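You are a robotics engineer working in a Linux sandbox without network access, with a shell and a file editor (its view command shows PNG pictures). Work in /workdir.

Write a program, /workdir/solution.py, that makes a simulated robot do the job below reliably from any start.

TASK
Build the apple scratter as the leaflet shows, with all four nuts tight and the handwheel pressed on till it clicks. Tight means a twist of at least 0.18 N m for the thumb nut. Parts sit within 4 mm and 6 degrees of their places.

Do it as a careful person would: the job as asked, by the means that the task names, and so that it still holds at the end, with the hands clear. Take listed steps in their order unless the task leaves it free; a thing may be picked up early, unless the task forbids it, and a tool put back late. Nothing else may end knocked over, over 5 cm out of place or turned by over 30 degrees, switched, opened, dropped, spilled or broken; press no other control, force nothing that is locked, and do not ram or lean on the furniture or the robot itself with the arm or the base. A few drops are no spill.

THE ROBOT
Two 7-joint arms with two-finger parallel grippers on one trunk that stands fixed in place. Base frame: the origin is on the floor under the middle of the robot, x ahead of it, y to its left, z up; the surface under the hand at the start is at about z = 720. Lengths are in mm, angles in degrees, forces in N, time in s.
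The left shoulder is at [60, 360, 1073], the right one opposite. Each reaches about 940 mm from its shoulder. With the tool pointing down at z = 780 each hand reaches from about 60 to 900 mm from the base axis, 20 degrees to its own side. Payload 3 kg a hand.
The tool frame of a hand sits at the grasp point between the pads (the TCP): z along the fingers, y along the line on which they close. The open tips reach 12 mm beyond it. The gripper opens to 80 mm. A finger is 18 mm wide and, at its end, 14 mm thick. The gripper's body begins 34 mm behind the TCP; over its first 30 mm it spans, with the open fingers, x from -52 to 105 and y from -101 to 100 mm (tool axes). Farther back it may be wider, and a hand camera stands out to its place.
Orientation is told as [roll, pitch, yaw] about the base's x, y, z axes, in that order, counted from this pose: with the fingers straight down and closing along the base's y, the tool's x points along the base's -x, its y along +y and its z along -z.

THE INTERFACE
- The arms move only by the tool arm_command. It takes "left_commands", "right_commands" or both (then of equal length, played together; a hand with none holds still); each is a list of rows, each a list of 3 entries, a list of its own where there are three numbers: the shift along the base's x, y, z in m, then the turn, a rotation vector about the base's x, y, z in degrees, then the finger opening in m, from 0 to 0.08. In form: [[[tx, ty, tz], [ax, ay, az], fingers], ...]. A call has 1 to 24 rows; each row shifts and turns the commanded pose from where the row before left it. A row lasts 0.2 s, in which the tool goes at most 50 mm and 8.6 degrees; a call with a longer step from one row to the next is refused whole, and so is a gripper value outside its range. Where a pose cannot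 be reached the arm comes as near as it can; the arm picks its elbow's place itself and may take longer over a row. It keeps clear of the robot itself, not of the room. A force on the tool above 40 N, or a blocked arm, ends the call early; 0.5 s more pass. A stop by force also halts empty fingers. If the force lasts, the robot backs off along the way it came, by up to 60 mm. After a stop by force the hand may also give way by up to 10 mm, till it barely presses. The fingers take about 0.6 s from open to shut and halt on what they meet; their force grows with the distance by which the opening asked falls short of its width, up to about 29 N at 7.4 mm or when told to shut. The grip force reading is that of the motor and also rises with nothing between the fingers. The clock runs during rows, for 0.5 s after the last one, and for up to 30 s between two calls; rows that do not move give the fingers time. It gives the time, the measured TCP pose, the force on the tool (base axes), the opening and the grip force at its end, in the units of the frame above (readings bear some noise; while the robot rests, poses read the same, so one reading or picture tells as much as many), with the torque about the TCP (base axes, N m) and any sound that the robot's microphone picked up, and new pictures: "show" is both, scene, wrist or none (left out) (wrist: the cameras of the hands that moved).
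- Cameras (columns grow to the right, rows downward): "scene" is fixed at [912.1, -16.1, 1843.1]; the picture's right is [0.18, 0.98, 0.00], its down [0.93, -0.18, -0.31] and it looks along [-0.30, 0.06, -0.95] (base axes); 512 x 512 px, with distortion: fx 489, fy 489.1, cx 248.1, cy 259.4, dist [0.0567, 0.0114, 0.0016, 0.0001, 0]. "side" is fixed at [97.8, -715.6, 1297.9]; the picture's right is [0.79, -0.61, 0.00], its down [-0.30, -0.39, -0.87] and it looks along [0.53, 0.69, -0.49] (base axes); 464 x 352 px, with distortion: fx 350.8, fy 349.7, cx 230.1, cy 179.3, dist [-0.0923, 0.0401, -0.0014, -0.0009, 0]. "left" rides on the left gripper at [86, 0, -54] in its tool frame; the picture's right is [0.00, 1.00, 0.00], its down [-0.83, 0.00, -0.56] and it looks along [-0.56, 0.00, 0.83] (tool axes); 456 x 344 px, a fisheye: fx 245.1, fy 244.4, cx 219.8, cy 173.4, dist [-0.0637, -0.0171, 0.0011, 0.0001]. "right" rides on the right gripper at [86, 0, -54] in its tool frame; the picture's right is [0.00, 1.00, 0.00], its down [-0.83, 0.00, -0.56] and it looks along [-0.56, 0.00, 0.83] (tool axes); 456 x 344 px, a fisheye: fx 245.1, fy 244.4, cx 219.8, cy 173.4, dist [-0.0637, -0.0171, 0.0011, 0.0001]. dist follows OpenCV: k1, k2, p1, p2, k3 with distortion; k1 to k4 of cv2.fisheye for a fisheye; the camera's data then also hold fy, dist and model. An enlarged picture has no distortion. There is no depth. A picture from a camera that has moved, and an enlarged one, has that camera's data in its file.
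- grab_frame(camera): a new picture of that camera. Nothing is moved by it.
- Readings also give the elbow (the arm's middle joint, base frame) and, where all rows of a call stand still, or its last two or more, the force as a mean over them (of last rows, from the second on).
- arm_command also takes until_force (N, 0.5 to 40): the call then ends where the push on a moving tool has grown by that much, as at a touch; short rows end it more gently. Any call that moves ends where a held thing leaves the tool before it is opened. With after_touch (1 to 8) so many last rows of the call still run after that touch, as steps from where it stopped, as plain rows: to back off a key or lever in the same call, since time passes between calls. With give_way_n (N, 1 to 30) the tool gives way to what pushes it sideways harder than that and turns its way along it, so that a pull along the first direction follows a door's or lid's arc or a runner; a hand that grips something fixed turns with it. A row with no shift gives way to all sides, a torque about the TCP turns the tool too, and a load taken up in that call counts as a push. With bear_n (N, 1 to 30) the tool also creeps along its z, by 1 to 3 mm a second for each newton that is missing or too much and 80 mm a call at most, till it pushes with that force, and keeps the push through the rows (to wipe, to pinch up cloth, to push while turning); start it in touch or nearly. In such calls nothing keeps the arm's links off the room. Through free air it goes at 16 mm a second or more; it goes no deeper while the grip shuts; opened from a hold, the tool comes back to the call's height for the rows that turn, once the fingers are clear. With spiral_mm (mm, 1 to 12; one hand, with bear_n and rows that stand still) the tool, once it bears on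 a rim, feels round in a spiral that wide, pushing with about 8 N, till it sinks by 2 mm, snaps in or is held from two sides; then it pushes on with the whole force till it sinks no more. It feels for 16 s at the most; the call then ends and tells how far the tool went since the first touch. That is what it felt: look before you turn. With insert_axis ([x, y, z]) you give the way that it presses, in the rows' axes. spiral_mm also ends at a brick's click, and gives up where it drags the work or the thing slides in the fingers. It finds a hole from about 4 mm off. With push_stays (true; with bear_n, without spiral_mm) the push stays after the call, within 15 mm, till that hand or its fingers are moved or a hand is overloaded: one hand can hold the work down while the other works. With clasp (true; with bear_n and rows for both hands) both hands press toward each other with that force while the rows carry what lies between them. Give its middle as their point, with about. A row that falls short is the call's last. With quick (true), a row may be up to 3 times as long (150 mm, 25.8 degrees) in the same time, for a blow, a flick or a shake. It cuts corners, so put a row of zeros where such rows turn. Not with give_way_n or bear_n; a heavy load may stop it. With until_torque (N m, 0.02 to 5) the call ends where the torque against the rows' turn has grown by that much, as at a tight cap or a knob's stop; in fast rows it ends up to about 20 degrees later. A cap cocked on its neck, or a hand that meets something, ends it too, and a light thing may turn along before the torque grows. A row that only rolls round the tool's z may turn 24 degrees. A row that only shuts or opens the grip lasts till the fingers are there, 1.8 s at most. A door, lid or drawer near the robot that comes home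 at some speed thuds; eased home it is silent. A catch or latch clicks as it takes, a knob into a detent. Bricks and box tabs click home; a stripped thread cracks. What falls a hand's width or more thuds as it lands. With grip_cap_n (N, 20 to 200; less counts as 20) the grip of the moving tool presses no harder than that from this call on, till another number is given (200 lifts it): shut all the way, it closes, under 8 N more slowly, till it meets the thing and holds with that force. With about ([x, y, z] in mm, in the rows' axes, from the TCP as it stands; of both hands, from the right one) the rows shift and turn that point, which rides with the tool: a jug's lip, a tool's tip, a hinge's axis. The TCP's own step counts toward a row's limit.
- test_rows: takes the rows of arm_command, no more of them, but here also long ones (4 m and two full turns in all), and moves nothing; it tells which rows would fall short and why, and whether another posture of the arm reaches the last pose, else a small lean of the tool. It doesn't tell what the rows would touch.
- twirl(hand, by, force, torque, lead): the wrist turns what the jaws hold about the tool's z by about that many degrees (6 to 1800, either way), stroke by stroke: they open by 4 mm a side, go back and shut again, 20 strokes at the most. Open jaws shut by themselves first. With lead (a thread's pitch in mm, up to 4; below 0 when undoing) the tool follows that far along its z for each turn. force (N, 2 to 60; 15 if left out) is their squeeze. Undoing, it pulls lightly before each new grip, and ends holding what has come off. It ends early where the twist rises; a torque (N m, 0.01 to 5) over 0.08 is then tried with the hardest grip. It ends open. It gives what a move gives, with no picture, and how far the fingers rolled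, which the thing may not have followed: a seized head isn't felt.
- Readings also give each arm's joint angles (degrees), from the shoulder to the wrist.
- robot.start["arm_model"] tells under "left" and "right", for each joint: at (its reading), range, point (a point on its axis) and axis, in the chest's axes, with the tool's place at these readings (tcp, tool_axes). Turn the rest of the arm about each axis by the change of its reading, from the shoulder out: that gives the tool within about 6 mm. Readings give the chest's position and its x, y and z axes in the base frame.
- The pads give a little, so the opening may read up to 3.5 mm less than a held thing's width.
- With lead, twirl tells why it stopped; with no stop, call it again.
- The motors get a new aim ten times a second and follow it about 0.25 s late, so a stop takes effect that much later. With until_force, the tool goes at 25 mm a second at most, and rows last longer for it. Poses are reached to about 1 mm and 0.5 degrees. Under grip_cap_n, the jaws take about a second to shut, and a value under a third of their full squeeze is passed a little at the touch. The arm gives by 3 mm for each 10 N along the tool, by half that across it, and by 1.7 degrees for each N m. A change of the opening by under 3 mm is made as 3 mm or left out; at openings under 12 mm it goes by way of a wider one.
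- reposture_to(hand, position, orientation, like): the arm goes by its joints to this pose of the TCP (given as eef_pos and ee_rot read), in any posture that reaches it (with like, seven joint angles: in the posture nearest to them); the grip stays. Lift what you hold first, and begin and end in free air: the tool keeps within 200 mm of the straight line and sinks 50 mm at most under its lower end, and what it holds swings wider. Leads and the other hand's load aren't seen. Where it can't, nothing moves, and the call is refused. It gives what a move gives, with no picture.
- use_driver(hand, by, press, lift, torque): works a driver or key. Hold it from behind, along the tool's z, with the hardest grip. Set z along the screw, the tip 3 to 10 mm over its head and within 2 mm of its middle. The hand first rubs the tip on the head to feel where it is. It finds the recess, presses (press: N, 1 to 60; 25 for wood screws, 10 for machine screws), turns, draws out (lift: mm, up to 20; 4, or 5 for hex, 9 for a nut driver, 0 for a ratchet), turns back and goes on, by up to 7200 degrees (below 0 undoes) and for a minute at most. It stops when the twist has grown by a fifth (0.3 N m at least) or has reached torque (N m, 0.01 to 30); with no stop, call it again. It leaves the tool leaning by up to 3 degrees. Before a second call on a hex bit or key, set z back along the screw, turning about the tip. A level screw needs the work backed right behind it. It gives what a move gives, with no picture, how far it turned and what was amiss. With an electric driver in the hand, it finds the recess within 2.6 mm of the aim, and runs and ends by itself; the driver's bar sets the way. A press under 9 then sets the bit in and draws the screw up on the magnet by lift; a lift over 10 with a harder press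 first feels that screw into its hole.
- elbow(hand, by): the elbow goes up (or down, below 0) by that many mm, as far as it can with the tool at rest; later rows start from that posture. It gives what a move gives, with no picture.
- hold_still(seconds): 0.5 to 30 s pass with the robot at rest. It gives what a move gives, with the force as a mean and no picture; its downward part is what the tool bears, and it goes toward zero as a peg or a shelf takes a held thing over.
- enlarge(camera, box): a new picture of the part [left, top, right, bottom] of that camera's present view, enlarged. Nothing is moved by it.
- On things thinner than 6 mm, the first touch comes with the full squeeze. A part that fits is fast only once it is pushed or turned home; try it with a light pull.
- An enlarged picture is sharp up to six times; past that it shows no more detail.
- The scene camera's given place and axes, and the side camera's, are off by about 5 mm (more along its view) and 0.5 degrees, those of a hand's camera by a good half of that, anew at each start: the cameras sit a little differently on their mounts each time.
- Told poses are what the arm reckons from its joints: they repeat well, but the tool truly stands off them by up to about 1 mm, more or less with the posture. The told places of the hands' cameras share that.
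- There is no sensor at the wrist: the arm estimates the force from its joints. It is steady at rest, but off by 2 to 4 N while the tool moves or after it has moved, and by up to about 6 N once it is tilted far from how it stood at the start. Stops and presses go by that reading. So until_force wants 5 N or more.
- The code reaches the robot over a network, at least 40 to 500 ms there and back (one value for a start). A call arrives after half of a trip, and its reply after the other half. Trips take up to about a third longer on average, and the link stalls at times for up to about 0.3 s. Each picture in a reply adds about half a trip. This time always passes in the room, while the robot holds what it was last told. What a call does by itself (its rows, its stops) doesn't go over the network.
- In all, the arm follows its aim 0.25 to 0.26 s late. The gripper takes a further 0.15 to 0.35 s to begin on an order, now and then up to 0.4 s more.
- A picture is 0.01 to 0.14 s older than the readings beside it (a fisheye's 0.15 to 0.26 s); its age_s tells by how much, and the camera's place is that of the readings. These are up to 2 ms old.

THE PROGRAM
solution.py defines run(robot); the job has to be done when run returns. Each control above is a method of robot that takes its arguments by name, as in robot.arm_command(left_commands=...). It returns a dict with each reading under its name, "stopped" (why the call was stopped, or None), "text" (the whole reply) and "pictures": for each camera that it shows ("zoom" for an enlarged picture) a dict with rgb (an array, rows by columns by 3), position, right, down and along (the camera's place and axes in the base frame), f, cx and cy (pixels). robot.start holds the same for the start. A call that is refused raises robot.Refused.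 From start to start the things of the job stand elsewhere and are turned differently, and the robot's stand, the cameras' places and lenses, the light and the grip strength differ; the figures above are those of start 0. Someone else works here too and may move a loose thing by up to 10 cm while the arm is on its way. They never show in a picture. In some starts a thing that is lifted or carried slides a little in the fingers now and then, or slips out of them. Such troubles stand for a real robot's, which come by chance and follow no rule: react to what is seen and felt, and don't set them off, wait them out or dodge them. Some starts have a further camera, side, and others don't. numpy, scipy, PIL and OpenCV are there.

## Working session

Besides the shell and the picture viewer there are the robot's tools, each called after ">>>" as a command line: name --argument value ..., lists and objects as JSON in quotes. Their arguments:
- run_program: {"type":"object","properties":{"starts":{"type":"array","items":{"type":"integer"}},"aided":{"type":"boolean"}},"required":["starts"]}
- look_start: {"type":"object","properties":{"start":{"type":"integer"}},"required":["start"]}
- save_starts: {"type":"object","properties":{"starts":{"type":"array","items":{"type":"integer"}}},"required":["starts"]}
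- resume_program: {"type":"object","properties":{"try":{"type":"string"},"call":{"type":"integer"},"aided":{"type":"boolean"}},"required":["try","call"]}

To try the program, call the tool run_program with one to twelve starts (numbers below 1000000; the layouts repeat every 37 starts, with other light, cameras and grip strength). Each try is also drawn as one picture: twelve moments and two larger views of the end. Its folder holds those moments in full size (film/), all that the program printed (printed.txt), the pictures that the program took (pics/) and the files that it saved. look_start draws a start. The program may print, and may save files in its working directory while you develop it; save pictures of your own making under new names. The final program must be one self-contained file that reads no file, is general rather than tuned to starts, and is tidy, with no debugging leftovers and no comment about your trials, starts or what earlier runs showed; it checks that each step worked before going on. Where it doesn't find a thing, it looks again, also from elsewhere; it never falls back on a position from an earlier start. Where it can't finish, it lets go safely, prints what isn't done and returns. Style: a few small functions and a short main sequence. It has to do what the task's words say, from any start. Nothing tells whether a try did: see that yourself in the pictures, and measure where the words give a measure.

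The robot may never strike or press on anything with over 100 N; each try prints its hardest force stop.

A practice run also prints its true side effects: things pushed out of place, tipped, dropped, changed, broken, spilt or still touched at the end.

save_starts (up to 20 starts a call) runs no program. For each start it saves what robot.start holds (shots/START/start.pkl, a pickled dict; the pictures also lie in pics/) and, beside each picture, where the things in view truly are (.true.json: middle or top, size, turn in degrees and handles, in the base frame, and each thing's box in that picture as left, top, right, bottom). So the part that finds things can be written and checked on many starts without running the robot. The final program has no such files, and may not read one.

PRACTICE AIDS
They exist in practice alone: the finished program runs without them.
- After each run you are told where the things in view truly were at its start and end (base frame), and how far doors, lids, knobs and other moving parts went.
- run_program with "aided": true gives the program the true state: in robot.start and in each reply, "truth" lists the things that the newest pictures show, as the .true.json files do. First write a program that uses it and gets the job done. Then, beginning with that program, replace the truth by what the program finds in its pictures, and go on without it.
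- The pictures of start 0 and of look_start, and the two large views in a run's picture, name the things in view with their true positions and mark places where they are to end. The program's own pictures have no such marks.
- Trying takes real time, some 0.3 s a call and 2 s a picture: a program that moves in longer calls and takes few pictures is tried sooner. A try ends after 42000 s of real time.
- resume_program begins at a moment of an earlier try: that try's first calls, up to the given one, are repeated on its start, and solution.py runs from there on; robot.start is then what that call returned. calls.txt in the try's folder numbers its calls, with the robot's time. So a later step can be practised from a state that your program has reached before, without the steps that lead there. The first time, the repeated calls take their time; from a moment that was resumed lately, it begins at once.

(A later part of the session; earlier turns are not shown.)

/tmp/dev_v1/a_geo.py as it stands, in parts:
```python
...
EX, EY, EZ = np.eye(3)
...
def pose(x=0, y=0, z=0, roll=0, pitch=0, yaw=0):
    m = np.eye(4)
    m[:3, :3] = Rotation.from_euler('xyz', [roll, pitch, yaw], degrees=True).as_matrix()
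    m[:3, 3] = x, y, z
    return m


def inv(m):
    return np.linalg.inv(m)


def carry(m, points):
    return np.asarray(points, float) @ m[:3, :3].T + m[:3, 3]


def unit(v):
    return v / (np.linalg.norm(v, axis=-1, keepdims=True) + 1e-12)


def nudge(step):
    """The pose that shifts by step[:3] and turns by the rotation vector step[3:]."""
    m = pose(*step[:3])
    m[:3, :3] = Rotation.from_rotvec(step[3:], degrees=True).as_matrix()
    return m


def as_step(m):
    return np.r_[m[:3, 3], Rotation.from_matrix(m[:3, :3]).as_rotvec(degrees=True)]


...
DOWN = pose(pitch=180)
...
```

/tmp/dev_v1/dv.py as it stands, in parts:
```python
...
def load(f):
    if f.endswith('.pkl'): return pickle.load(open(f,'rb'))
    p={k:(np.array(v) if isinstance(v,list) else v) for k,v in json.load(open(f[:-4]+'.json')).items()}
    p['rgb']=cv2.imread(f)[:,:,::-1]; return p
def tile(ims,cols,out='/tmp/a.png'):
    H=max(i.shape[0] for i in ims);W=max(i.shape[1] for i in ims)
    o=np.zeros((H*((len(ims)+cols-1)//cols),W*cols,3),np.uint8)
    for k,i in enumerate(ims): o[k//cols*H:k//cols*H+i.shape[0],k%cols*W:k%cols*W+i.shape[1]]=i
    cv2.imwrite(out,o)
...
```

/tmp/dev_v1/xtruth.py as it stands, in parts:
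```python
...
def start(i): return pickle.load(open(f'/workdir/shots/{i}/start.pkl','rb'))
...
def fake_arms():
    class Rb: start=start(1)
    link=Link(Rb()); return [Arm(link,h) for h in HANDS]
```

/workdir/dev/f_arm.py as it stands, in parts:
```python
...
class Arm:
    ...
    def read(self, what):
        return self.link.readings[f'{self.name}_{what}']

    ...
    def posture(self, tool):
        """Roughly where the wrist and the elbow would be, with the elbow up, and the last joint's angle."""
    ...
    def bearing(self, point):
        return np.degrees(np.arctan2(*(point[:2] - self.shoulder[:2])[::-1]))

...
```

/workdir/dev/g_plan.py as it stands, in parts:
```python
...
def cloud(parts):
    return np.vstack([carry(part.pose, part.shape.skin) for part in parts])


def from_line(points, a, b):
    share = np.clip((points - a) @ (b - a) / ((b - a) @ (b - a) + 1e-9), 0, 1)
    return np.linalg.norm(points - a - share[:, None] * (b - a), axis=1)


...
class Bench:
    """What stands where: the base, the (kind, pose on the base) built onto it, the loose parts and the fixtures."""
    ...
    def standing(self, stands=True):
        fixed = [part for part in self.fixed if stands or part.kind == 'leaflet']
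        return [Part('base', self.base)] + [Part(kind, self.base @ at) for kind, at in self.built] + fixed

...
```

```bash
cd /workdir; cat mont.py; sed -n '/STAGE bush/,/TROUBLE/p' runs/022_start45/log.txt | head -12 | cut -c1-250; sed -n '/^\[9[5-9][0-9] \|^\[10[01][0-9] /p' runs/022_start45/log.txt | grep "off seat\|FIT\|STOP" | awk '!s[$0]++' | cut -c1-130|head -20;  grep "STAGE" runs/022_start51/log.txt | cut -c1-170 | head -8; python3 - <<'E'
exec(open('/workdir/dev/dv.py').read())
ims=[cv2.imread(f'/workdir/runs/022_start{s}/d{n:03d}.jpg') for s,n in ((40,18),(40,19),(51,10),(44,6),(50,50),(45,254))]
tile([cv2.resize(i,(420,420)) for i in ims],3)
E
```

```text
import sys,cv2,numpy as np
# usage: mont.py out cols scale files...
out,cols,sc=sys.argv[1],int(sys.argv[2]),float(sys.argv[3]); fs=sys.argv[4:]
ims=[cv2.imread(f) for f in fs]
ims=[cv2.resize(i,None,fx=sc,fy=sc,interpolation=cv2.INTER_CUBIC if sc>1 else cv2.INTER_AREA) for i in ims]
H=max(i.shape[0] for i in ims);W=max(i.shape[1] for i in ims)
o=np.zeros((H*((len(ims)+cols-1)//cols),W*cols,3),np.uint8)
for k,i in enumerate(ims):
    y,x=k//cols*H,k%cols*W
    o[y:y+i.shape[0],x:x+i.shape[1]]=i
    cv2.putText(o,fs[k].split('/')[-1][:-4],(x+3,y+14),0,0.45,(0,255,255),1)
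cv2.imwrite(out,o)
[124 238s] STAGE bush right score 11.4 from (308.3 -292.4 719.6 | -0.0 0.0 18.5) tool (308.3 -292.4 742.6 | 8.0 -0.0 -71.5) open 38 to (420.0 -240.0 720.0 | 0.0 0.0 0.0)
[126 246s]       joints [-11.   4.  46. 168. 108.  -5.  -1.]
[127 246s]    #14 sight [ 0.08 -2.49  0.03  0.   -0.    0.71] m=0.91/0.38
[133 256s]    #15 feel gap 25.9 [ 1.15  0.47 -1.86 -0.37 -1.17  0.17] m=0.87/0.25 [ 1.02  0.47 -1.95 -0.37 -0.11  0.18] m=0.89/0.26
[135 266s] REFUSED reposture_to it found no way there; nothing moved
[135 266s] REFUSED reposture_to it found no way there; nothing moved
[135 266s] REFUSED reposture_to it found no way there; nothing moved
[136 269s]       joints [  75.   22.  -44.  154.   56.   18. -112.]
[137 269s]    #16 feel gap 25.9 [ 0.12 -0.49 -0.28 -0.18  0.04 -0.05] m=0.86/0.26 [ 0.12 -0.49 -0.28 -0.18  0.04 -0.05] m=0.86/0.26
[140 276s]       arm_command in ['lay_down'] STOP stopped in row 8 (right hand): the force on the tool changed by as much as was asked; the commanded pose now lies on the row's line, as far along as the tool go heard None F [0.0, 0.0, -1.5] T [-0.23,
[143 279s]    #17 sight [-0.08  0.75  0.05 -0.    0.   -0.01] m=0.89/0.37
[143 279s] STAGE wheel right score 11.0 from (909.3 -374.5 719.7 | -0.0 -0.0 46.1) tool (903.5 -373.1 745.1 | -0.0 30.0 166.1) open 40 to (380.0 240.0 720.0 | 0.0 0.0 90.0)
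[966 2048s]       arm_command in ['carry_out', 'insert'] STOP stopped in row 5 (right hand): the force on the tool changed by as m
[967 2048s]       off seat [-0.62  0.01 11.5   0.1   0.15 -0.13] F [-1.3, -1.7, 0.5]
[975 2059s]       arm_command in ['carry_out', 'insert'] STOP stopped in row 5 (right hand): the force on the tool changed by as m
[976 2059s]       off seat [-0.28 -0.31 11.35  0.01  0.05 -0.03] F [-3.0, -0.6, -1.0]
[986 2074s]       arm_command in ['carry_out', 'insert'] STOP stopped in row 7 (right hand): the force on the tool changed by as m
[987 2074s]       off seat [ 0.55 -0.07 10.62  0.21  0.29 -0.09] F [-2.0, 0.0, -2.4]
[994 2083s]       arm_command in ['carry_out', 'insert'] STOP stopped in row 6 (right hand): the force on the tool changed by as m
[995 2083s]       off seat [-0.2  -0.1  10.96 -0.03 -0.08  0.06] F [-1.0, -0.7, -1.7]
[1001 2089s]       arm_command in ['carry_out', 'insert'] STOP stopped in row 6 (right hand): the force on the tool changed by as 
[1002 2089s]       off seat [-0.05  0.25 11.35 -0.14  0.01 -0.02] F [-1.5, 0.3, -2.1]
[1011 2102s]       arm_command in ['carry_out', 'insert'] STOP stopped in row 6 (right hand): the force on the tool changed by as 
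[1012 2102s]       off seat [ 0.27 -0.71 10.88  0.04 -0.09 -0.14] F [-0.7, -1.0, -1.2]
[60 98s] STAGE nut left score 12.0 from (742.8 16.3 719.9 | -0.0 -0.0 -8.0) tool (742.8 16.3 740.9 | -0.0 -0.0 -23.0) open 38 to (380.0 60.0 720.0 | 0.0 0.0 0.0)
[80 158s] STAGE nut right score 11.3 from (863.8 -138.7 719.8 | 0.0 -0.0 -8.0) tool (857.9 -139.4 743.1 | 0.0 20.0 -173.0) open 38 to (400.0 200.0 720.0 | 0.0 0.0 0.0)
[107 214s] STAGE bush right score 9.5 from (850.8 -262.0 719.5 | 0.0 -0.0 -3.5) tool (847.8 -261.9 743.9 | -0.0 10.0 176.5) open 44 to (340.0 -60.0 720.0 | 0.0 0.0 -45.0)
[149 291s] STAGE bush right score 9.5 from (851.2 -263.2 719.5 | -0.0 0.0 -1.7) tool (848.2 -263.1 743.9 | 0.0 10.0 178.3) open 44 to (340.0 -60.0 720.0 | 0.0 0.0 -45.0)
[190 384s] STAGE bush right score 9.5 from (850.7 -263.0 719.7 | -0.0 0.0 -179.1) tool (847.7 -263.1 744.0 | -0.0 10.0 -179.1) open 44 to (340.0 -60.0 720.0 | 0.0 0.0 -45
[229 466s] STAGE bush right score 9.5 from (851.2 -263.5 719.5 | -0.0 0.0 178.3) tool (848.2 -263.4 743.9 | -0.0 10.0 178.3) open 44 to (340.0 -60.0 720.0 | 0.0 0.0 -45.0
[272 554s] STAGE bush right score 9.5 from (850.9 -262.8 719.7 | 0.0 -0.0 178.3) tool (847.9 -262.7 744.1 | 0.0 10.0 178.3) open 44 to (340.0 -60.0 720.0 | 0.0 0.0 -45.0)
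[310 633s] STAGE bush right score 9.5 from (850.4 -263.0 719.5 | -0.0 -0.0 1.0) tool (847.4 -263.1 743.9 | 0.0 10.0 -179.0) open 44 to (340.0 -60.0 720.0 | 0.0 0.0 -45.0)[ WARN:0@0.372] global loadsave.cpp:275 findDecoder imread_('/workdir/runs/022_start40/d019.jpg'): can't open/read file: check file path/integrity
Traceback (most recent call last):
  File "<stdin>", line 3, in <module>
cv2.error: OpenCV(4.12.0) /io/opencv/modules/imgproc/src/resize.cpp:4208: error: (-215:Assertion failed) !ssize.empty() in function 'resize'
```

View /tmp/a.png

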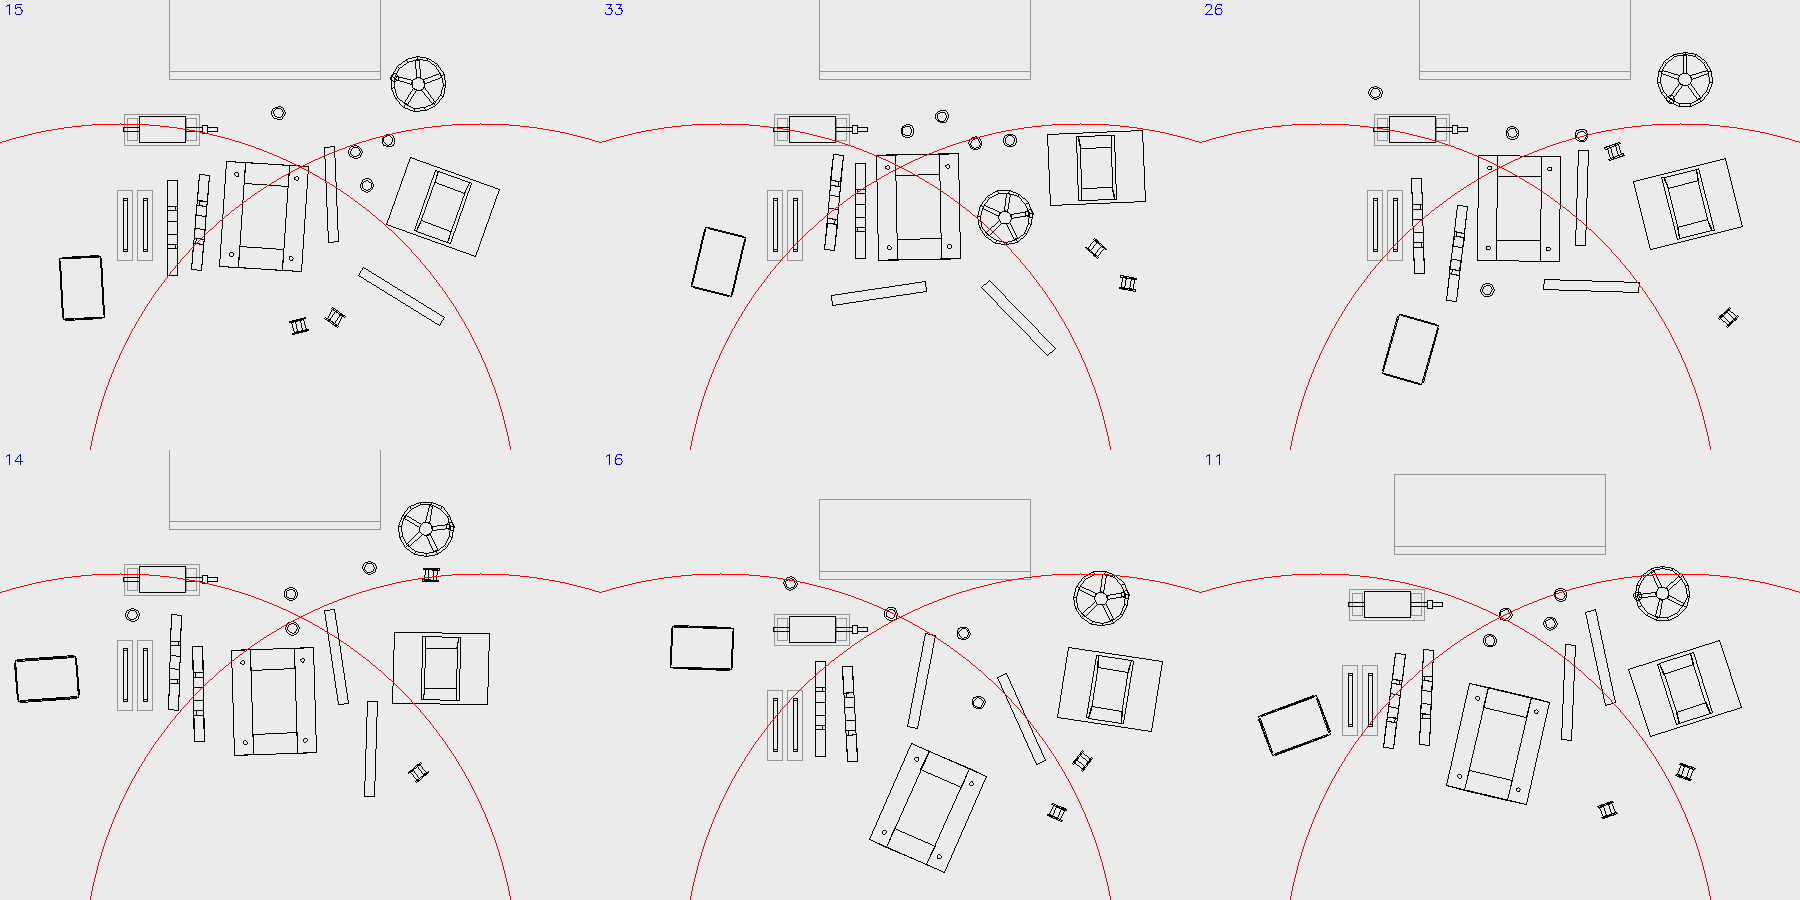

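```bash
cd /workdir; grep -h "forearm" runs/022_*/log.txt runs/020_*/log.txt | sed 's/STOP.*heard//' | cut -c1-200; grep "descend.*STOP" runs/022_start45/log.txt | sed 's/STOP.*heard//'; python3 - <<'E'
exec(open('/workdir/dev/dv.py').read()); exec(open('/workdir/dev/xtruth.py').read())
seen={}
for f in glob.glob('/workdir/shots/1/pics/*.true.json'):
    for t in json.load(open(f))['things']: seen[t['name']]=t
for t in seen.values(): print({k:v for k,v in t.items() if k in('name','size','foot_top_z')})
m=start(1)['arm_model']['left']
for k in m: print(k,np.array(m[k]).round(2).tolist())
E
```

```text
[817 1696s]       arm_command in ['pick', 'descend']  None F [1.8, 0.2, -0.1] T [-0.2, 0.31, -0.03] at [806.5, 172.6, 760.3]
[854 1767s]       arm_command in ['pick', 'descend']  None F [0.2, 1.0, 0.2] T [-0.19, 0.14, -0.16] at [805.6, 171.4, 760.8]
[891 1830s]       arm_command in ['pick', 'descend']  None F [0.7, 1.3, 1.7] T [-0.4, 0.33, -0.24] at [811.1, 170.9, 769.8]
[764 1752s]       arm_command in ['pick', 'descend']  None F [-0.6, 0.1, -0.2] T [0.06, -0.06, -0.21] at [728.3, -62.0, 763.0]
[790 1801s]       arm_command in ['pick', 'descend']  None F [0.4, 0.4, -0.4] T [0.02, 0.19, -0.36] at [727.2, -62.6, 761.5]
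[816 1863s]       arm_command in ['pick', 'descend']  None F [0.4, -0.5, -0.5] T [0.07, 0.3, -0.33] at [727.3, -62.8, 764.8]
[844 1923s]       arm_command in ['pick', 'descend']  None F [0.0, 0.8, 0.6] T [-0.12, 0.01, -0.33] at [727.0, -62.8, 761.6]
[947 2128s]       arm_command in ['pick', 'descend']  None F [-0.7, 1.0, 0.7] T [-0.15, 0.11, -0.38] at [727.2, -61.9, 762.1]
[991 2217s]       arm_command in ['pick', 'descend']  None F [-1.3, 0.8, 0.4] T [0.1, -0.06, 0.09] at [663.2, -180.1, 763.7]
[1166 2473s]       arm_command in ['pick', 'descend']  None F [-2.4, -2.3, -1.7] T [0.26, -0.39, -0.03] at [380.6, 240.5, 741.7]
{'name': 'scratter base', 'size': [164.0, 210.0, 161.0], 'foot_top_z': [720.0, 881.0]}
{'name': 'pulp dish', 'size': [85.0, 125.0, 30.0], 'foot_top_z': [720.0, 750.0]}
{'name': 'oak cheek', 'size': [20.0, 190.0, 100.0], 'foot_top_z': [720.0, 820.0]}
{'name': 'top rail', 'size': [20.0, 190.0, 22.0], 'foot_top_z': [720.0, 742.0]}
{'name': 'bronze bush', 'size': [26.0, 32.0, 26.0], 'foot_top_z': [720.0, 746.0]}
{'name': 'breast board', 'size': [107.0, 8.0, 80.0], 'foot_top_z': [728.0, 808.0]}
{'name': 'studded drum', 'size': [57.0, 57.0, 188.0], 'foot_top_z': [724.0, 791.0]}
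{'name': 'green hopper', 'size': [142.0, 190.0, 62.0], 'foot_top_z': [720.0, 782.0]}
{'name': 'thumb nut', 'size': [28.0, 28.0, 22.0], 'foot_top_z': [720.0, 742.0]}
at [7.29, -5.31, 4.7, 125.24, 0.46, 60.03, 11.74]
range [[-164.0, 164.0], [-99.0, 99.0], [-164.0, 164.0], [6.0, 174.0], [-164.0, 164.0], [-33.0, 179.0], [-209.0, 119.0]]
point [[60.0, 360.0, 0.0], [60.0, 360.0, 0.0], [31.0, 363.7, 314.6], [111.3, 346.6, 322.3], [477.3, 270.0, 202.1], [477.3, 270.0, 202.1], [563.5, 252.1, 95.1]]
axis [[0.0, 0.0, -1.0], [0.13, 0.99, 0.0], [0.09, -0.01, -1.0], [0.21, 0.98, 0.01], [-0.85, 0.18, 0.5], [0.2, 0.98, 0.0], [-0.0, -0.0, 1.0]]Traceback (most recent call last):
  File "<stdin>", line 7, in <module>
numpy._core._exceptions._UFuncOutputCastingError: Cannot cast ufunc 'multiply' output from dtype('float64') to dtype('bool') with casting rule 'same_kind'
```

```bash
cd /workdir; cat > /tmp/q.py <<'E'
exec(open('/workdir/dev/dv.py').read()); exec(open('/workdir/dev/xtruth.py').read())
arms=fake_arms(); arm=arms[0]
st=pickle.load(open('/workdir/runs/022_start50/state_806.pkl','rb'))
b=Bench(st['base'],st['built']); pts=cloud(b.standing())
for z,x,y in((742,798.8,174.5),(764,798.8,174.5),(775,798.8,174.5),(760.3,806.5,172.6),(769.8,811.1,170.9)):
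    tool=pose(x,y,z,yaw=-23)@DOWN
    w,e,_=arm.posture(tool); side=unit(np.cross(tool[:3,2],w-tool[:3,3])); f=unit(e-w); n=np.cross(f,side)
    hi=pts[pts[:,2]>870]
    k=w+78*side
    ds=[from_line(hi,a,c) for a,c in((w,k),(k,e),(w,e))]
    print(z,w,'side',side,'f',f,[round(d.min(),1) for d in ds]); 
    for d in ds: print('    ',(hi[d.argmin()]-w)@np.array([f,side,n]).T)
E
python3 /tmp/q.py; python3 -c "
import cv2,glob
fs=sorted(glob.glob('/workdir/runs/022_start50/film/*')); print(fs)"; ls runs/022_start50/pics | wc -l
```

```text
742 [713.45 195.93 949.  ] side [ 0.24  0.97 -0.  ] f [-0.87  0.22  0.45] [np.float64(57.8), np.float64(111.4), np.float64(51.8)]
     [ 25.67 -33.18  39.79]
     [ 25.67 -33.18  39.79]
     [ 25.67 -33.18  39.79]
764 [713.45 195.93 971.  ] side [ 0.24  0.97 -0.  ] f [-0.87  0.22  0.43] [np.float64(69.9), np.float64(121.2), np.float64(67.8)]
     [ 16.81 -33.18  59.16]
     [ 16.81 -33.18  59.16]
     [ 16.81 -33.18  59.16]
775 [713.45 195.93 982.  ] side [ 0.24  0.97 -0.  ] f [-0.88  0.22  0.43] [np.float64(77.6), np.float64(126.9), np.float64(76.5)]
     [ 12.72 -33.18  68.94]
     [ 12.72 -33.18  68.94]
     [ 12.72 -33.18  68.94]
760.3 [721.15 194.03 967.3 ] side [ 0.24  0.97 -0.  ] f [-0.89  0.22  0.41] [np.float64(72.6), np.float64(119.1), np.float64(67.2)]
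     [ 27.38 -33.2   58.45]
     [ 27.38 -33.2   58.45]
     [ 27.38 -33.2   58.45]
769.8 [725.76 192.38 976.8 ] side [ 0.24  0.97 -0.  ] f [-0.9   0.23  0.38] [np.float64(81.4), np.float64(123.4), np.float64(75.7)]
     [ 30.03 -32.77  68.23]
     [ 30.03 -32.77  68.23]
     [ 30.03 -32.77  68.23]
['/workdir/runs/022_start50/film/00_0s.png', '/workdir/runs/022_start50/film/01_53s.png', '/workdir/runs/022_start50/film/02_123s.png', '/workdir/runs/022_start50/film/03_207s.png', '/workdir/runs/022_start50/film/04_323s.png', '/workdir/runs/022_start50/film/05_496s.png', '/workdir/runs/022_start50/film/06_825s.png', '/workdir/runs/022_start50/film/07_1016s.png', '/workdir/runs/022_start50/film/08_1258s.png', '/workdir/runs/022_start50/film/09_1555s.png', '/workdir/runs/022_start50/film/10_1919s.png', '/workdir/runs/022_start50/film/11_2283s.png']
480
```

```bash
cd /workdir; python3 - <<'E'
import cv2,glob
print([cv2.imread(f).shape for f in sorted(glob.glob('/workdir/runs/022_start50/film/*'))][:2], cv2.imread('/workdir/runs/022_start50/film.png').shape)
E
python3 mont.py /tmp/a.png 3 1.0 runs/022_start50/film/0[1-4]*.png runs/022_start50/film/0[89]*.png
```

```text
[(400, 640, 3), (400, 640, 3)] (1000, 1280, 3)
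```

View /tmp/a.png

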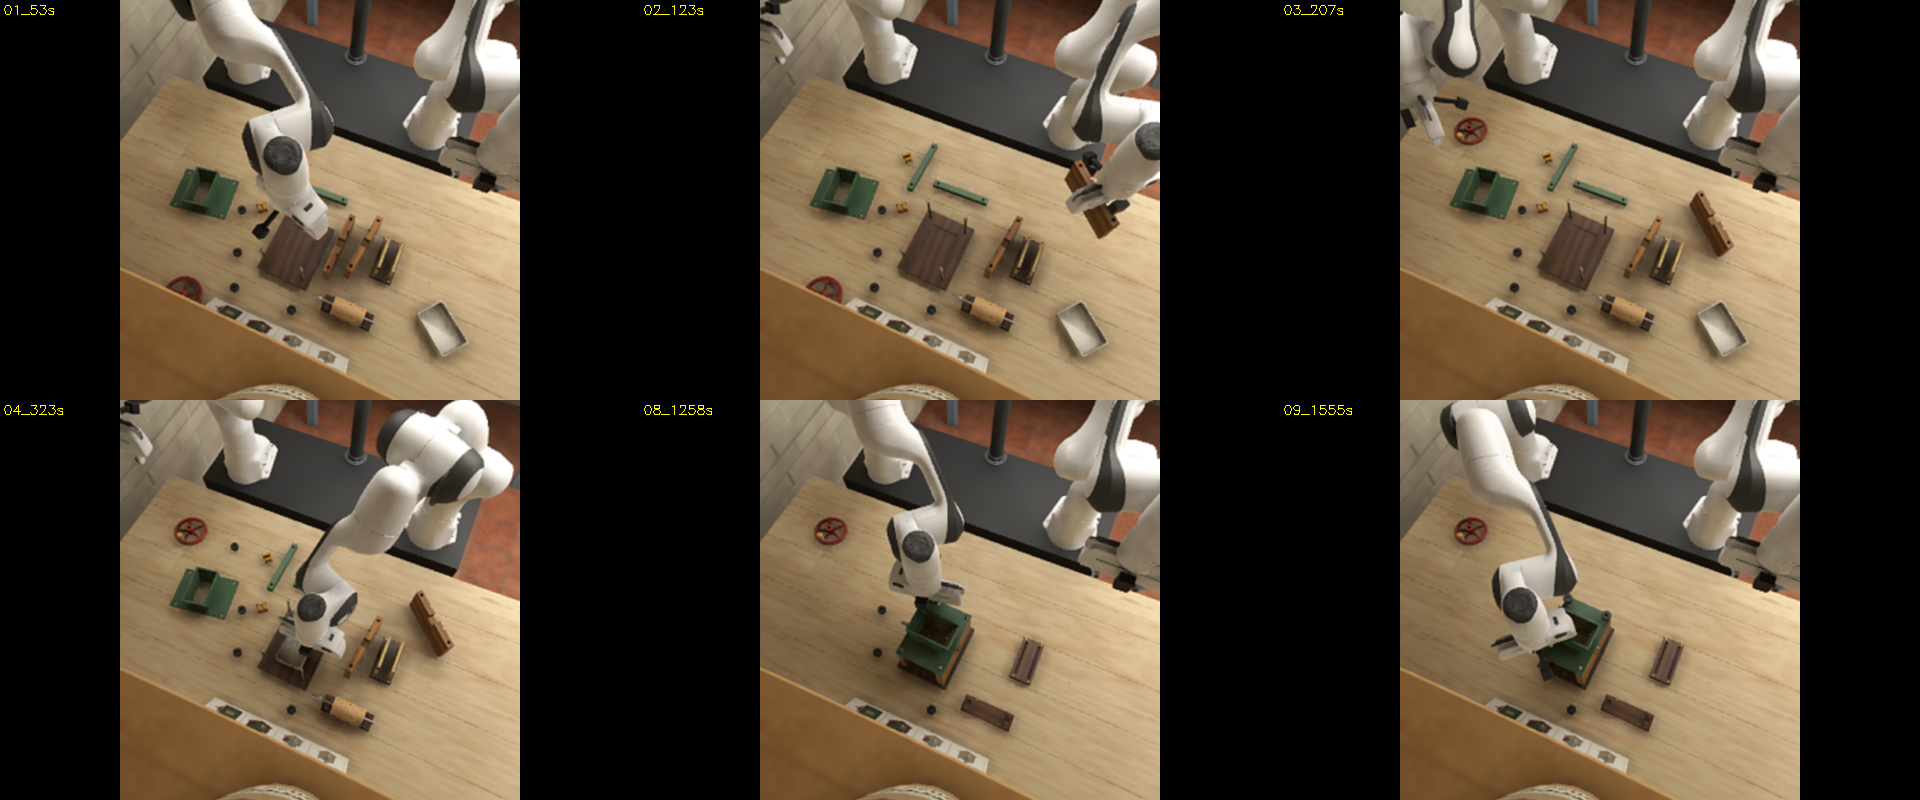

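```bash
cd /workdir; cat > /tmp/q.py <<'E'
exec(open('/workdir/dev/dv.py').read()); exec(open('/workdir/dev/xtruth.py').read())
import re
arms=fake_arms()
def joints(arm,tool):
    wrist,elbow,twist=arm.posture(tool)
    up,fore=unit(elbow-arm.shoulder),unit(wrist-elbow)
    across=unit(np.cross(EZ,wrist-arm.shoulder)); out=np.cross(across,EZ)
    slope=lambda v:np.degrees(np.arctan2(v@out,v[2]))
    j2=slope(up)-14.6; j4=slope(fore)%360+12.1-j2
    axis=carry(nudge(np.r_[0,0,0,12.1*across]),fore)
    hinge=unit(np.cross(tool[:3,2],wrist-tool[:3,3]))
    j5=arm.side*np.degrees(np.arctan2(np.cross(across,hinge)@axis,across@hinge))
    j6=np.degrees(np.arctan2(np.cross(axis,tool[:3,2])@hinge,axis@tool[:3,2]))
    return np.array([-arm.side*arm.bearing(wrist),j2,0,j4,j5,j6,twist])
def fk(arm,q):
    m=start(1)['arm_model'][arm.name]; T=np.eye(4)
    for p,a,d in zip(m['point'],m['axis'],np.array(q)-m['at']):
        T=T@pose(*p)@nudge(np.r_[0,0,0,d*unit(np.array(a))])@pose(*-np.array(p))
    t=np.eye(4); t[:3,:3]=np.array(m['tool_axes']).T; t[:3,3]=m['tcp']
    return pose(0,0,1073)@T@t
rng=np.random.default_rng(0)
for arm in arms:
  for k in range(6):
    t=pose(rng.uniform(350,800),arm.side*rng.uniform(-100,400),rng.uniform(750,1000),yaw=rng.uniform(-60,60))@pose(roll=rng.uniform(-40,40)*(k>0),pitch=rng.uniform(-40,40)*(k>0))@DOWN
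    q=joints(arm,t); print(arm.name,q.round(0),as_step(inv(t)@fk(arm,q)).round(1))
arm=arms[0]
st=pickle.load(open('/workdir/runs/022_start50/state_806.pkl','rb'))
b=Bench(st['base'],st['built']); pts=cloud(b.standing())
for z,x,y in((742,798.8,174.5),(764,798.8,174.5),(775,798.8,174.5),(785,798.8,174.5),(760.3,806.5,172.6),(769.8,811.1,170.9)):
    tool=pose(x,y,z,yaw=-23)@DOWN
    w,e,_=arm.posture(tool); side=-unit(np.cross(tool[:3,2],w-tool[:3,3])); f=unit(e-w); n=np.cross(f,side)
    hi=pts[pts[:,2]>870]; k=w+78*side
    ds=[from_line(hi,a,c) for a,c in((w,k),(k,e))]
    print(z,[(round(d.min(),1),((hi[d.argmin()]-w)@np.array([f,side,n]).T).round().tolist()) for d in ds])
E
python3 /tmp/q.py
```

```text
left [ 29.  46.   0.  99.   0.  35. -29.] [ 0.2 -0.1  0.  -0.   0.  -0. ]
left [ 22.  28.   0. 111.  43.  68. 104.] [ 183.1   11.9 -146.6  -25.4   78.3  -25.5]
left [41. 72.  0. 27. 29. 86. -2.] [  15.3 -178.7  -92.    57.5    1.2    1.5]
left [ 34.  30.   0. 130.  22.  32.   6.] [ -3.  -44.9  -8.1  27.6   4.6 -35.4]
left [22. 28.  0. 88. -9. 81. 78.] [-59.3  13.9  -8.6  -4.  -17.    0.9]
left [ 26.  41.   0. 107.  21.  27.  69.] [ 25.8 -13.1  -3.3   6.8  22.1 -35.3]
right [  2.  -0.   0. 133.   0.  47.  19.] [ 0.  -0.   0.1  0.  -0.   0. ]
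right [ 33.  34.   0. 106.  27.  49.  -0.] [-19.7  98.9 -36.2 -44.    2.6  31.4]
right [  21.  -27.    0.  170. -139.    3.  -98.] [ 98.   83.1 -11.2   5.6   4.5  81.6]
right [ 42.  21.   0. 131.  76.  23.  81.] [ 45.8   6.8  -5.1   5.8  65.2 138.1]
right [40. 43.  0. 98.  8. 59. 32.] [ 19.6  33.9  -4.3 -11.5   7.4   6.5]
right [-13.  10.   0. 145. -30.  53.  17.] [ -58.4 -106.7  -52.9   50.5  -11.9  -31.6]
742 [(np.float64(39.2), [16.0, 86.0, -35.0]), (np.float64(35.9), [17.0, 81.0, -35.0])]
764 [(np.float64(55.5), [7.0, 86.0, -54.0]), (np.float64(55.1), [8.0, 81.0, -55.0])]
775 [(np.float64(64.9), [3.0, 86.0, -64.0]), (np.float64(64.9), [4.0, 81.0, -65.0])]
785 [(np.float64(73.8), [-1.0, 86.0, -73.0]), (np.float64(73.8), [-1.0, 86.0, -73.0])]
760.3 [(np.float64(57.3), [17.0, 87.0, -54.0]), (np.float64(54.8), [18.0, 81.0, -54.0])]
769.8 [(np.float64(67.5), [20.0, 86.0, -64.0]), (np.float64(64.8), [21.0, 80.0, -65.0])]
```

```bash
cd /workdir; grep -h "FOUND\|STAGE\|FIT\|TROUBLE\|sight" runs/022_start57/log.txt | head -24 | sed 's/ tool (.*) open/ open/' | cut -c1-420; grep -h "FOUND" runs/022_start{44,50}/log.txt | head -4 | cut -c1-420; grep -i -n "mover\|moved" runs/0*/printed.txt | head
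```

```text
[60 93s] FOUND True base (627.6 39.3 719.6 | -0.0 -0.0 -94.5) hopper(569,-274,-1) cheek(556,188,-93) cheek(485,240,92) dish(435,494,54) board(549,310,-0) board(550,349,-0) drum(740,275,-89) rail(291,-248,52) rail(427,112,2) wheel(834,-289,-157) bush(528,-88,152) bush(701,-87,35) nut(802,-39,-8) nut(780,60,-8) nut(680,-193,-8) nut(694,-269,-8) leaflet(851,63,0) rack(549,310,-0) rack(550,349,-0) cradle(740,275,-89)
[60 93s] STAGE cheek left score 11.4 from (555.7 188.1 719.8 | 0.0 0.0 -92.6) open 30 to (340.0 -40.0 720.0 | 0.0 0.0 0.0)
[64 115s]    #2 sight [-0.82  0.27  0.01  0.   -0.    0.  ] m=0.92/0.31
[76 135s] TROUBLE in travel the left hand was stopped: stopped in row 7 (left hand): the held thing left the tool; the commanded pose is now the measured one
[103 174s] FOUND True base (627.4 40.4 719.6 | 0.0 0.0 -94.5) hopper(569,-274,-1) cheek(485,241,92) cheek(340,-52,0) dish(434,495,54) board(549,310,-0) board(549,350,-0) drum(740,275,-90) rail(291,-248,52) rail(426,113,2) wheel(834,-289,-157) bush(699,-86,34) bush(528,-87,152) nut(693,-269,-8) nut(780,60,-8) nut(801,-39,-8) nut(679,-193,-8) leaflet(851,63,0) rack(549,310,-0) rack(550,349,-0) cradle(740,275,-89)
[103 174s] STAGE nut right score 10.4 from (801.0 -38.6 720.0 | 0.0 -0.0 -8.0) open 38 to (720.0 -440.0 720.0 | 0.0 0.0 90.0)
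[107 196s]    #5 sight [ 1.09 -1.08 -0.04  0.   -0.    0.  ] m=0.84/0.38
[126 232s]    #8 sight [ 0.08  0.42 -0.04  0.    0.    0.  ] m=0.83/0.39
[126 232s] STAGE nut left score 10.0 from (780.5 60.5 719.9 | -0.0 -0.0 -8.0) open 38 to (680.0 460.0 720.0 | 0.0 0.0 0.0)
[134 251s]    #9 sight [ 0.85 -1.4  -0.03  0.    0.    0.  ] m=0.84/0.43
[152 283s]    #12 sight [ 0.42 -1.13 -0.02  0.   -0.   -0.  ] m=0.86/0.39
[152 283s] STAGE bush right score 9.8 from (699.4 -86.4 719.9 | -0.0 0.0 34.3) open 38 to (560.0 -480.0 720.0 | 0.0 0.0 90.0)
[159 299s]    #13 sight [ 4.36  6.17 -0.   -0.   -0.    5.39] m=0.06/0.41
[159 299s] TROUBLE in carry_out the bush is not where it was
[187 348s] FOUND True base (627.5 40.0 719.5 | 0.0 0.0 -94.3) hopper(571,-274,-1) cheek(487,240,92) cheek(341,-53,1) dish(437,498,55) board(551,310,-0) board(551,349,1) drum(741,275,-92) rail(427,113,2) rail(291,-248,52) wheel(834,-290,-157) bush(631,-107,27) bush(529,-87,149) nut(693,-269,-8) nut(679,-193,-8) nut(679,459,-8) nut(723,-439,-8) leaflet(851,63,0) rack(549,310,-0) rack(550,349,-0) cradle(740,275,-89)
[187 348s] STAGE bush left score 11.5 from (631.0 -106.9 719.7 | -0.0 -0.0 27.4) open 38 to (440.0 -60.0 720.0 | 0.0 0.0 -45.0)
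[193 374s]    #15 sight [-0.9  -1.3   0.02  0.   -0.   -0.25] m=0.92/0.37
[212 411s]    #18 sight [-0.03 -1.12  0.01 -0.    0.    0.4 ] m=0.90/0.37
[212 411s] FIT dish left score 7.9 from (437.0 498.0 719.5 | -0.0 0.0 54.5) open 24 to (627.5 40.0 734.5 | 0.0 0.0 -94.3)
[218 424s]    #19 sight [ 0.21  0.1  -0.02  0.   -0.    0.4 ] m=0.87/0.54
[225 440s] TROUBLE in travel the left hand was stopped: stopped in row 24 (left hand): the held thing left the tool; the commanded pose is now the measured one
[251 478s] FOUND True base (627.9 40.0 719.8 | 0.0 0.0 -94.3) hopper(569,-275,-1) cheek(486,241,92) cheek(341,-54,0) dish(972,583,24) board(551,311,1) board(551,349,0) drum(742,276,-90) rail(427,112,2) rail(291,-248,52) wheel(834,-289,-157) bush(528,-88,152) bush(440,-61,134) nut(679,-193,-8) nut(693,-269,-8) nut(720,-439,-8) nut(679,460,-8) leaflet(851,63,0) rack(549,310,-0) rack(550,349,-0) cradle(740,275,-89)
[251 478s] TROUBLE in next_move no way to take a dish to its place
[281 532s] FOUND False base (627.4 40.0 719.6 | 0.0 0.0 -94.3) hopper(569,-273,-2) cheek(340,-52,0) cheek(485,240,92) board(550,310,0) board(550,349,-0) drum(742,275,-90) rail(427,111,2) rail(291,-248,52) wheel(834,-289,-156) bush(528,-87,151) bush(440,-61,136) nut(679,458,-8) nut(679,-192,-8) nut(720,-438,-8) nut(693,-268,-8) leaflet(851,63,0) rack(549,310,-0) rack(550,349,-0) cradle(740,275,-89)
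[58 87s] FOUND True base (629.4 19.4 720.3 | 0.0 -0.0 -86.6) hopper(654,-443,10) cheek(613,154,-88) cheek(638,203,91) dish(755,400,126) board(600,261,0) board(600,300,-0) drum(792,225,-90) rail(580,-192,174) rail(440,35,170) wheel(782,-229,62) bush(819,-33,167) bush(464,-245,-7) nut(797,41,-8) nut(794,-91,-8) nut(524,-352,-8) nut(521,-126,-8) leaflet(889,11,-1) rack(600,261,0) rack(600,300,-0) cradle(792,225,-90)
[120 216s] FOUND True base (629.5 19.4 720.3 | 0.0 0.0 -86.6) hopper(654,-443,10) cheek(613,154,-88) cheek(638,203,91) dish(755,400,126) board(600,260,0) board(600,300,-0) drum(792,225,-91) rail(580,-193,174) rail(439,35,170) wheel(782,-229,62) bush(818,-54,-179) bush(464,-245,-8) nut(340,140,-8) nut(797,40,-8) nut(524,-352,-8) nut(521,-126,-8) leaflet(889,11,-1) rack(600,261,0) rack(600,300,-0) cradle(792,225,-90)
[57 86s] FOUND True base (625.6 111.2 721.1 | -0.0 -0.0 -91.6) hopper(573,-249,9) cheek(552,299,81) cheek(582,233,-92) dish(672,578,140) board(549,360,-0) board(549,400,0) drum(741,325,-90) rail(382,-54,88) rail(420,103,2) wheel(889,-138,-24) bush(546,-49,40) bush(374,-116,135) nut(799,175,-8) nut(580,-105,-8) nut(711,-50,-8) nut(809,-7,-8) leaflet(854,162,0) rack(549,360,-0) rack(549,400,0) cradle(741,325,-90)
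[329 580s] FOUND True base (626.0 111.9 721.1 | 0.0 0.0 -91.6) hopper(573,-249,9) board(549,400,0) board(549,360,-0) drum(741,325,-91) rail(382,-54,88) rail(421,103,2) wheel(380,-419,0) bush(629,-34,31) nut(379,-240,-8) nut(580,-105,-8) nut(711,-50,-8) nut(799,174,-8) leaflet(854,162,0) rack(549,360,-0) rack(549,400,0) cradle(741,325,-90)
runs/007_start1/printed.txt:14:   in hand moved [-0.39  0.19  0.77 -0.08 -0.31  0.18] 0.8371928384324303 0.5282485875706214 cam-tool [-0.47 -0.03  0.21 -0.06  0.01  0.04]
runs/007_start1/printed.txt:16:   in hand moved [-0.41  0.32  0.25  0.13  0.14  0.26] 0.8770020269344012 0.5225988700564972 cam-tool [-0.53  0.55  0.01 -0.02  0.01  0.02]
runs/007_start1/printed.txt:18:   base (551.6 0.5 720.2 | -0.00 0.01 -78.03) 0.77 held moved [-0.1  -0.18  0.04 -0.01 -0.2   0.04] 0.69
runs/007_start1/printed.txt:20:   base (551.4 0.2 720.5 | -0.01 0.01 -78.02) 0.77 held moved [ 0.18 -0.26 -0.13  0.    0.07  0.06] 0.7
runs/007_start1/printed.txt:24:   in hand moved [-0.25  0.15  0.13 -0.05 -0.07 -0.2 ] 0.8156928889064347 0.5225988700564972 cam-tool [-0.61 -0.03  0.07 -0.06 -0.02  0.  ]
runs/007_start1/printed.txt:27:   in hand moved [-0.01 -0.26 -0.3   0.01 -0.57  0.01] 0.8230942138964206 0.5225988700564972 cam-tool [-0.59 -0.29  0.22 -0.02  0.05  0.02]
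runs/007_start1/printed.txt:33:   in hand moved [-0.97  0.02  0.88 -0.02 -0.08 -0.03] 0.8961749790764537 0.19350282485875706 cam-tool [-0.59 -0.02 -0.1  -0.04 -0.    0.01]
runs/007_start1/printed.txt:35:   in hand moved [-0.03  0.39 -0.01  0.    0.05  0.03] 0.9078815954077144 0.19350282485875706 cam-tool [-0.57  0.39 -0.2  -0.05 -0.    0.02]
runs/007_start1/printed.txt:37:   base (551.6 0.7 720.0 | -0.01 0.04 -78.06) 0.75 held moved [ 0.07 -0.55  0.34 -0.01  0.17 -0.02] 0.86
runs/007_start1/printed.txt:39:   base (551.6 0.6 720.0 | -0.00 0.05 -78.04) 0.75 held moved [-0.   -0.12  0.2  -0.    0.09  0.02] 0.87
```

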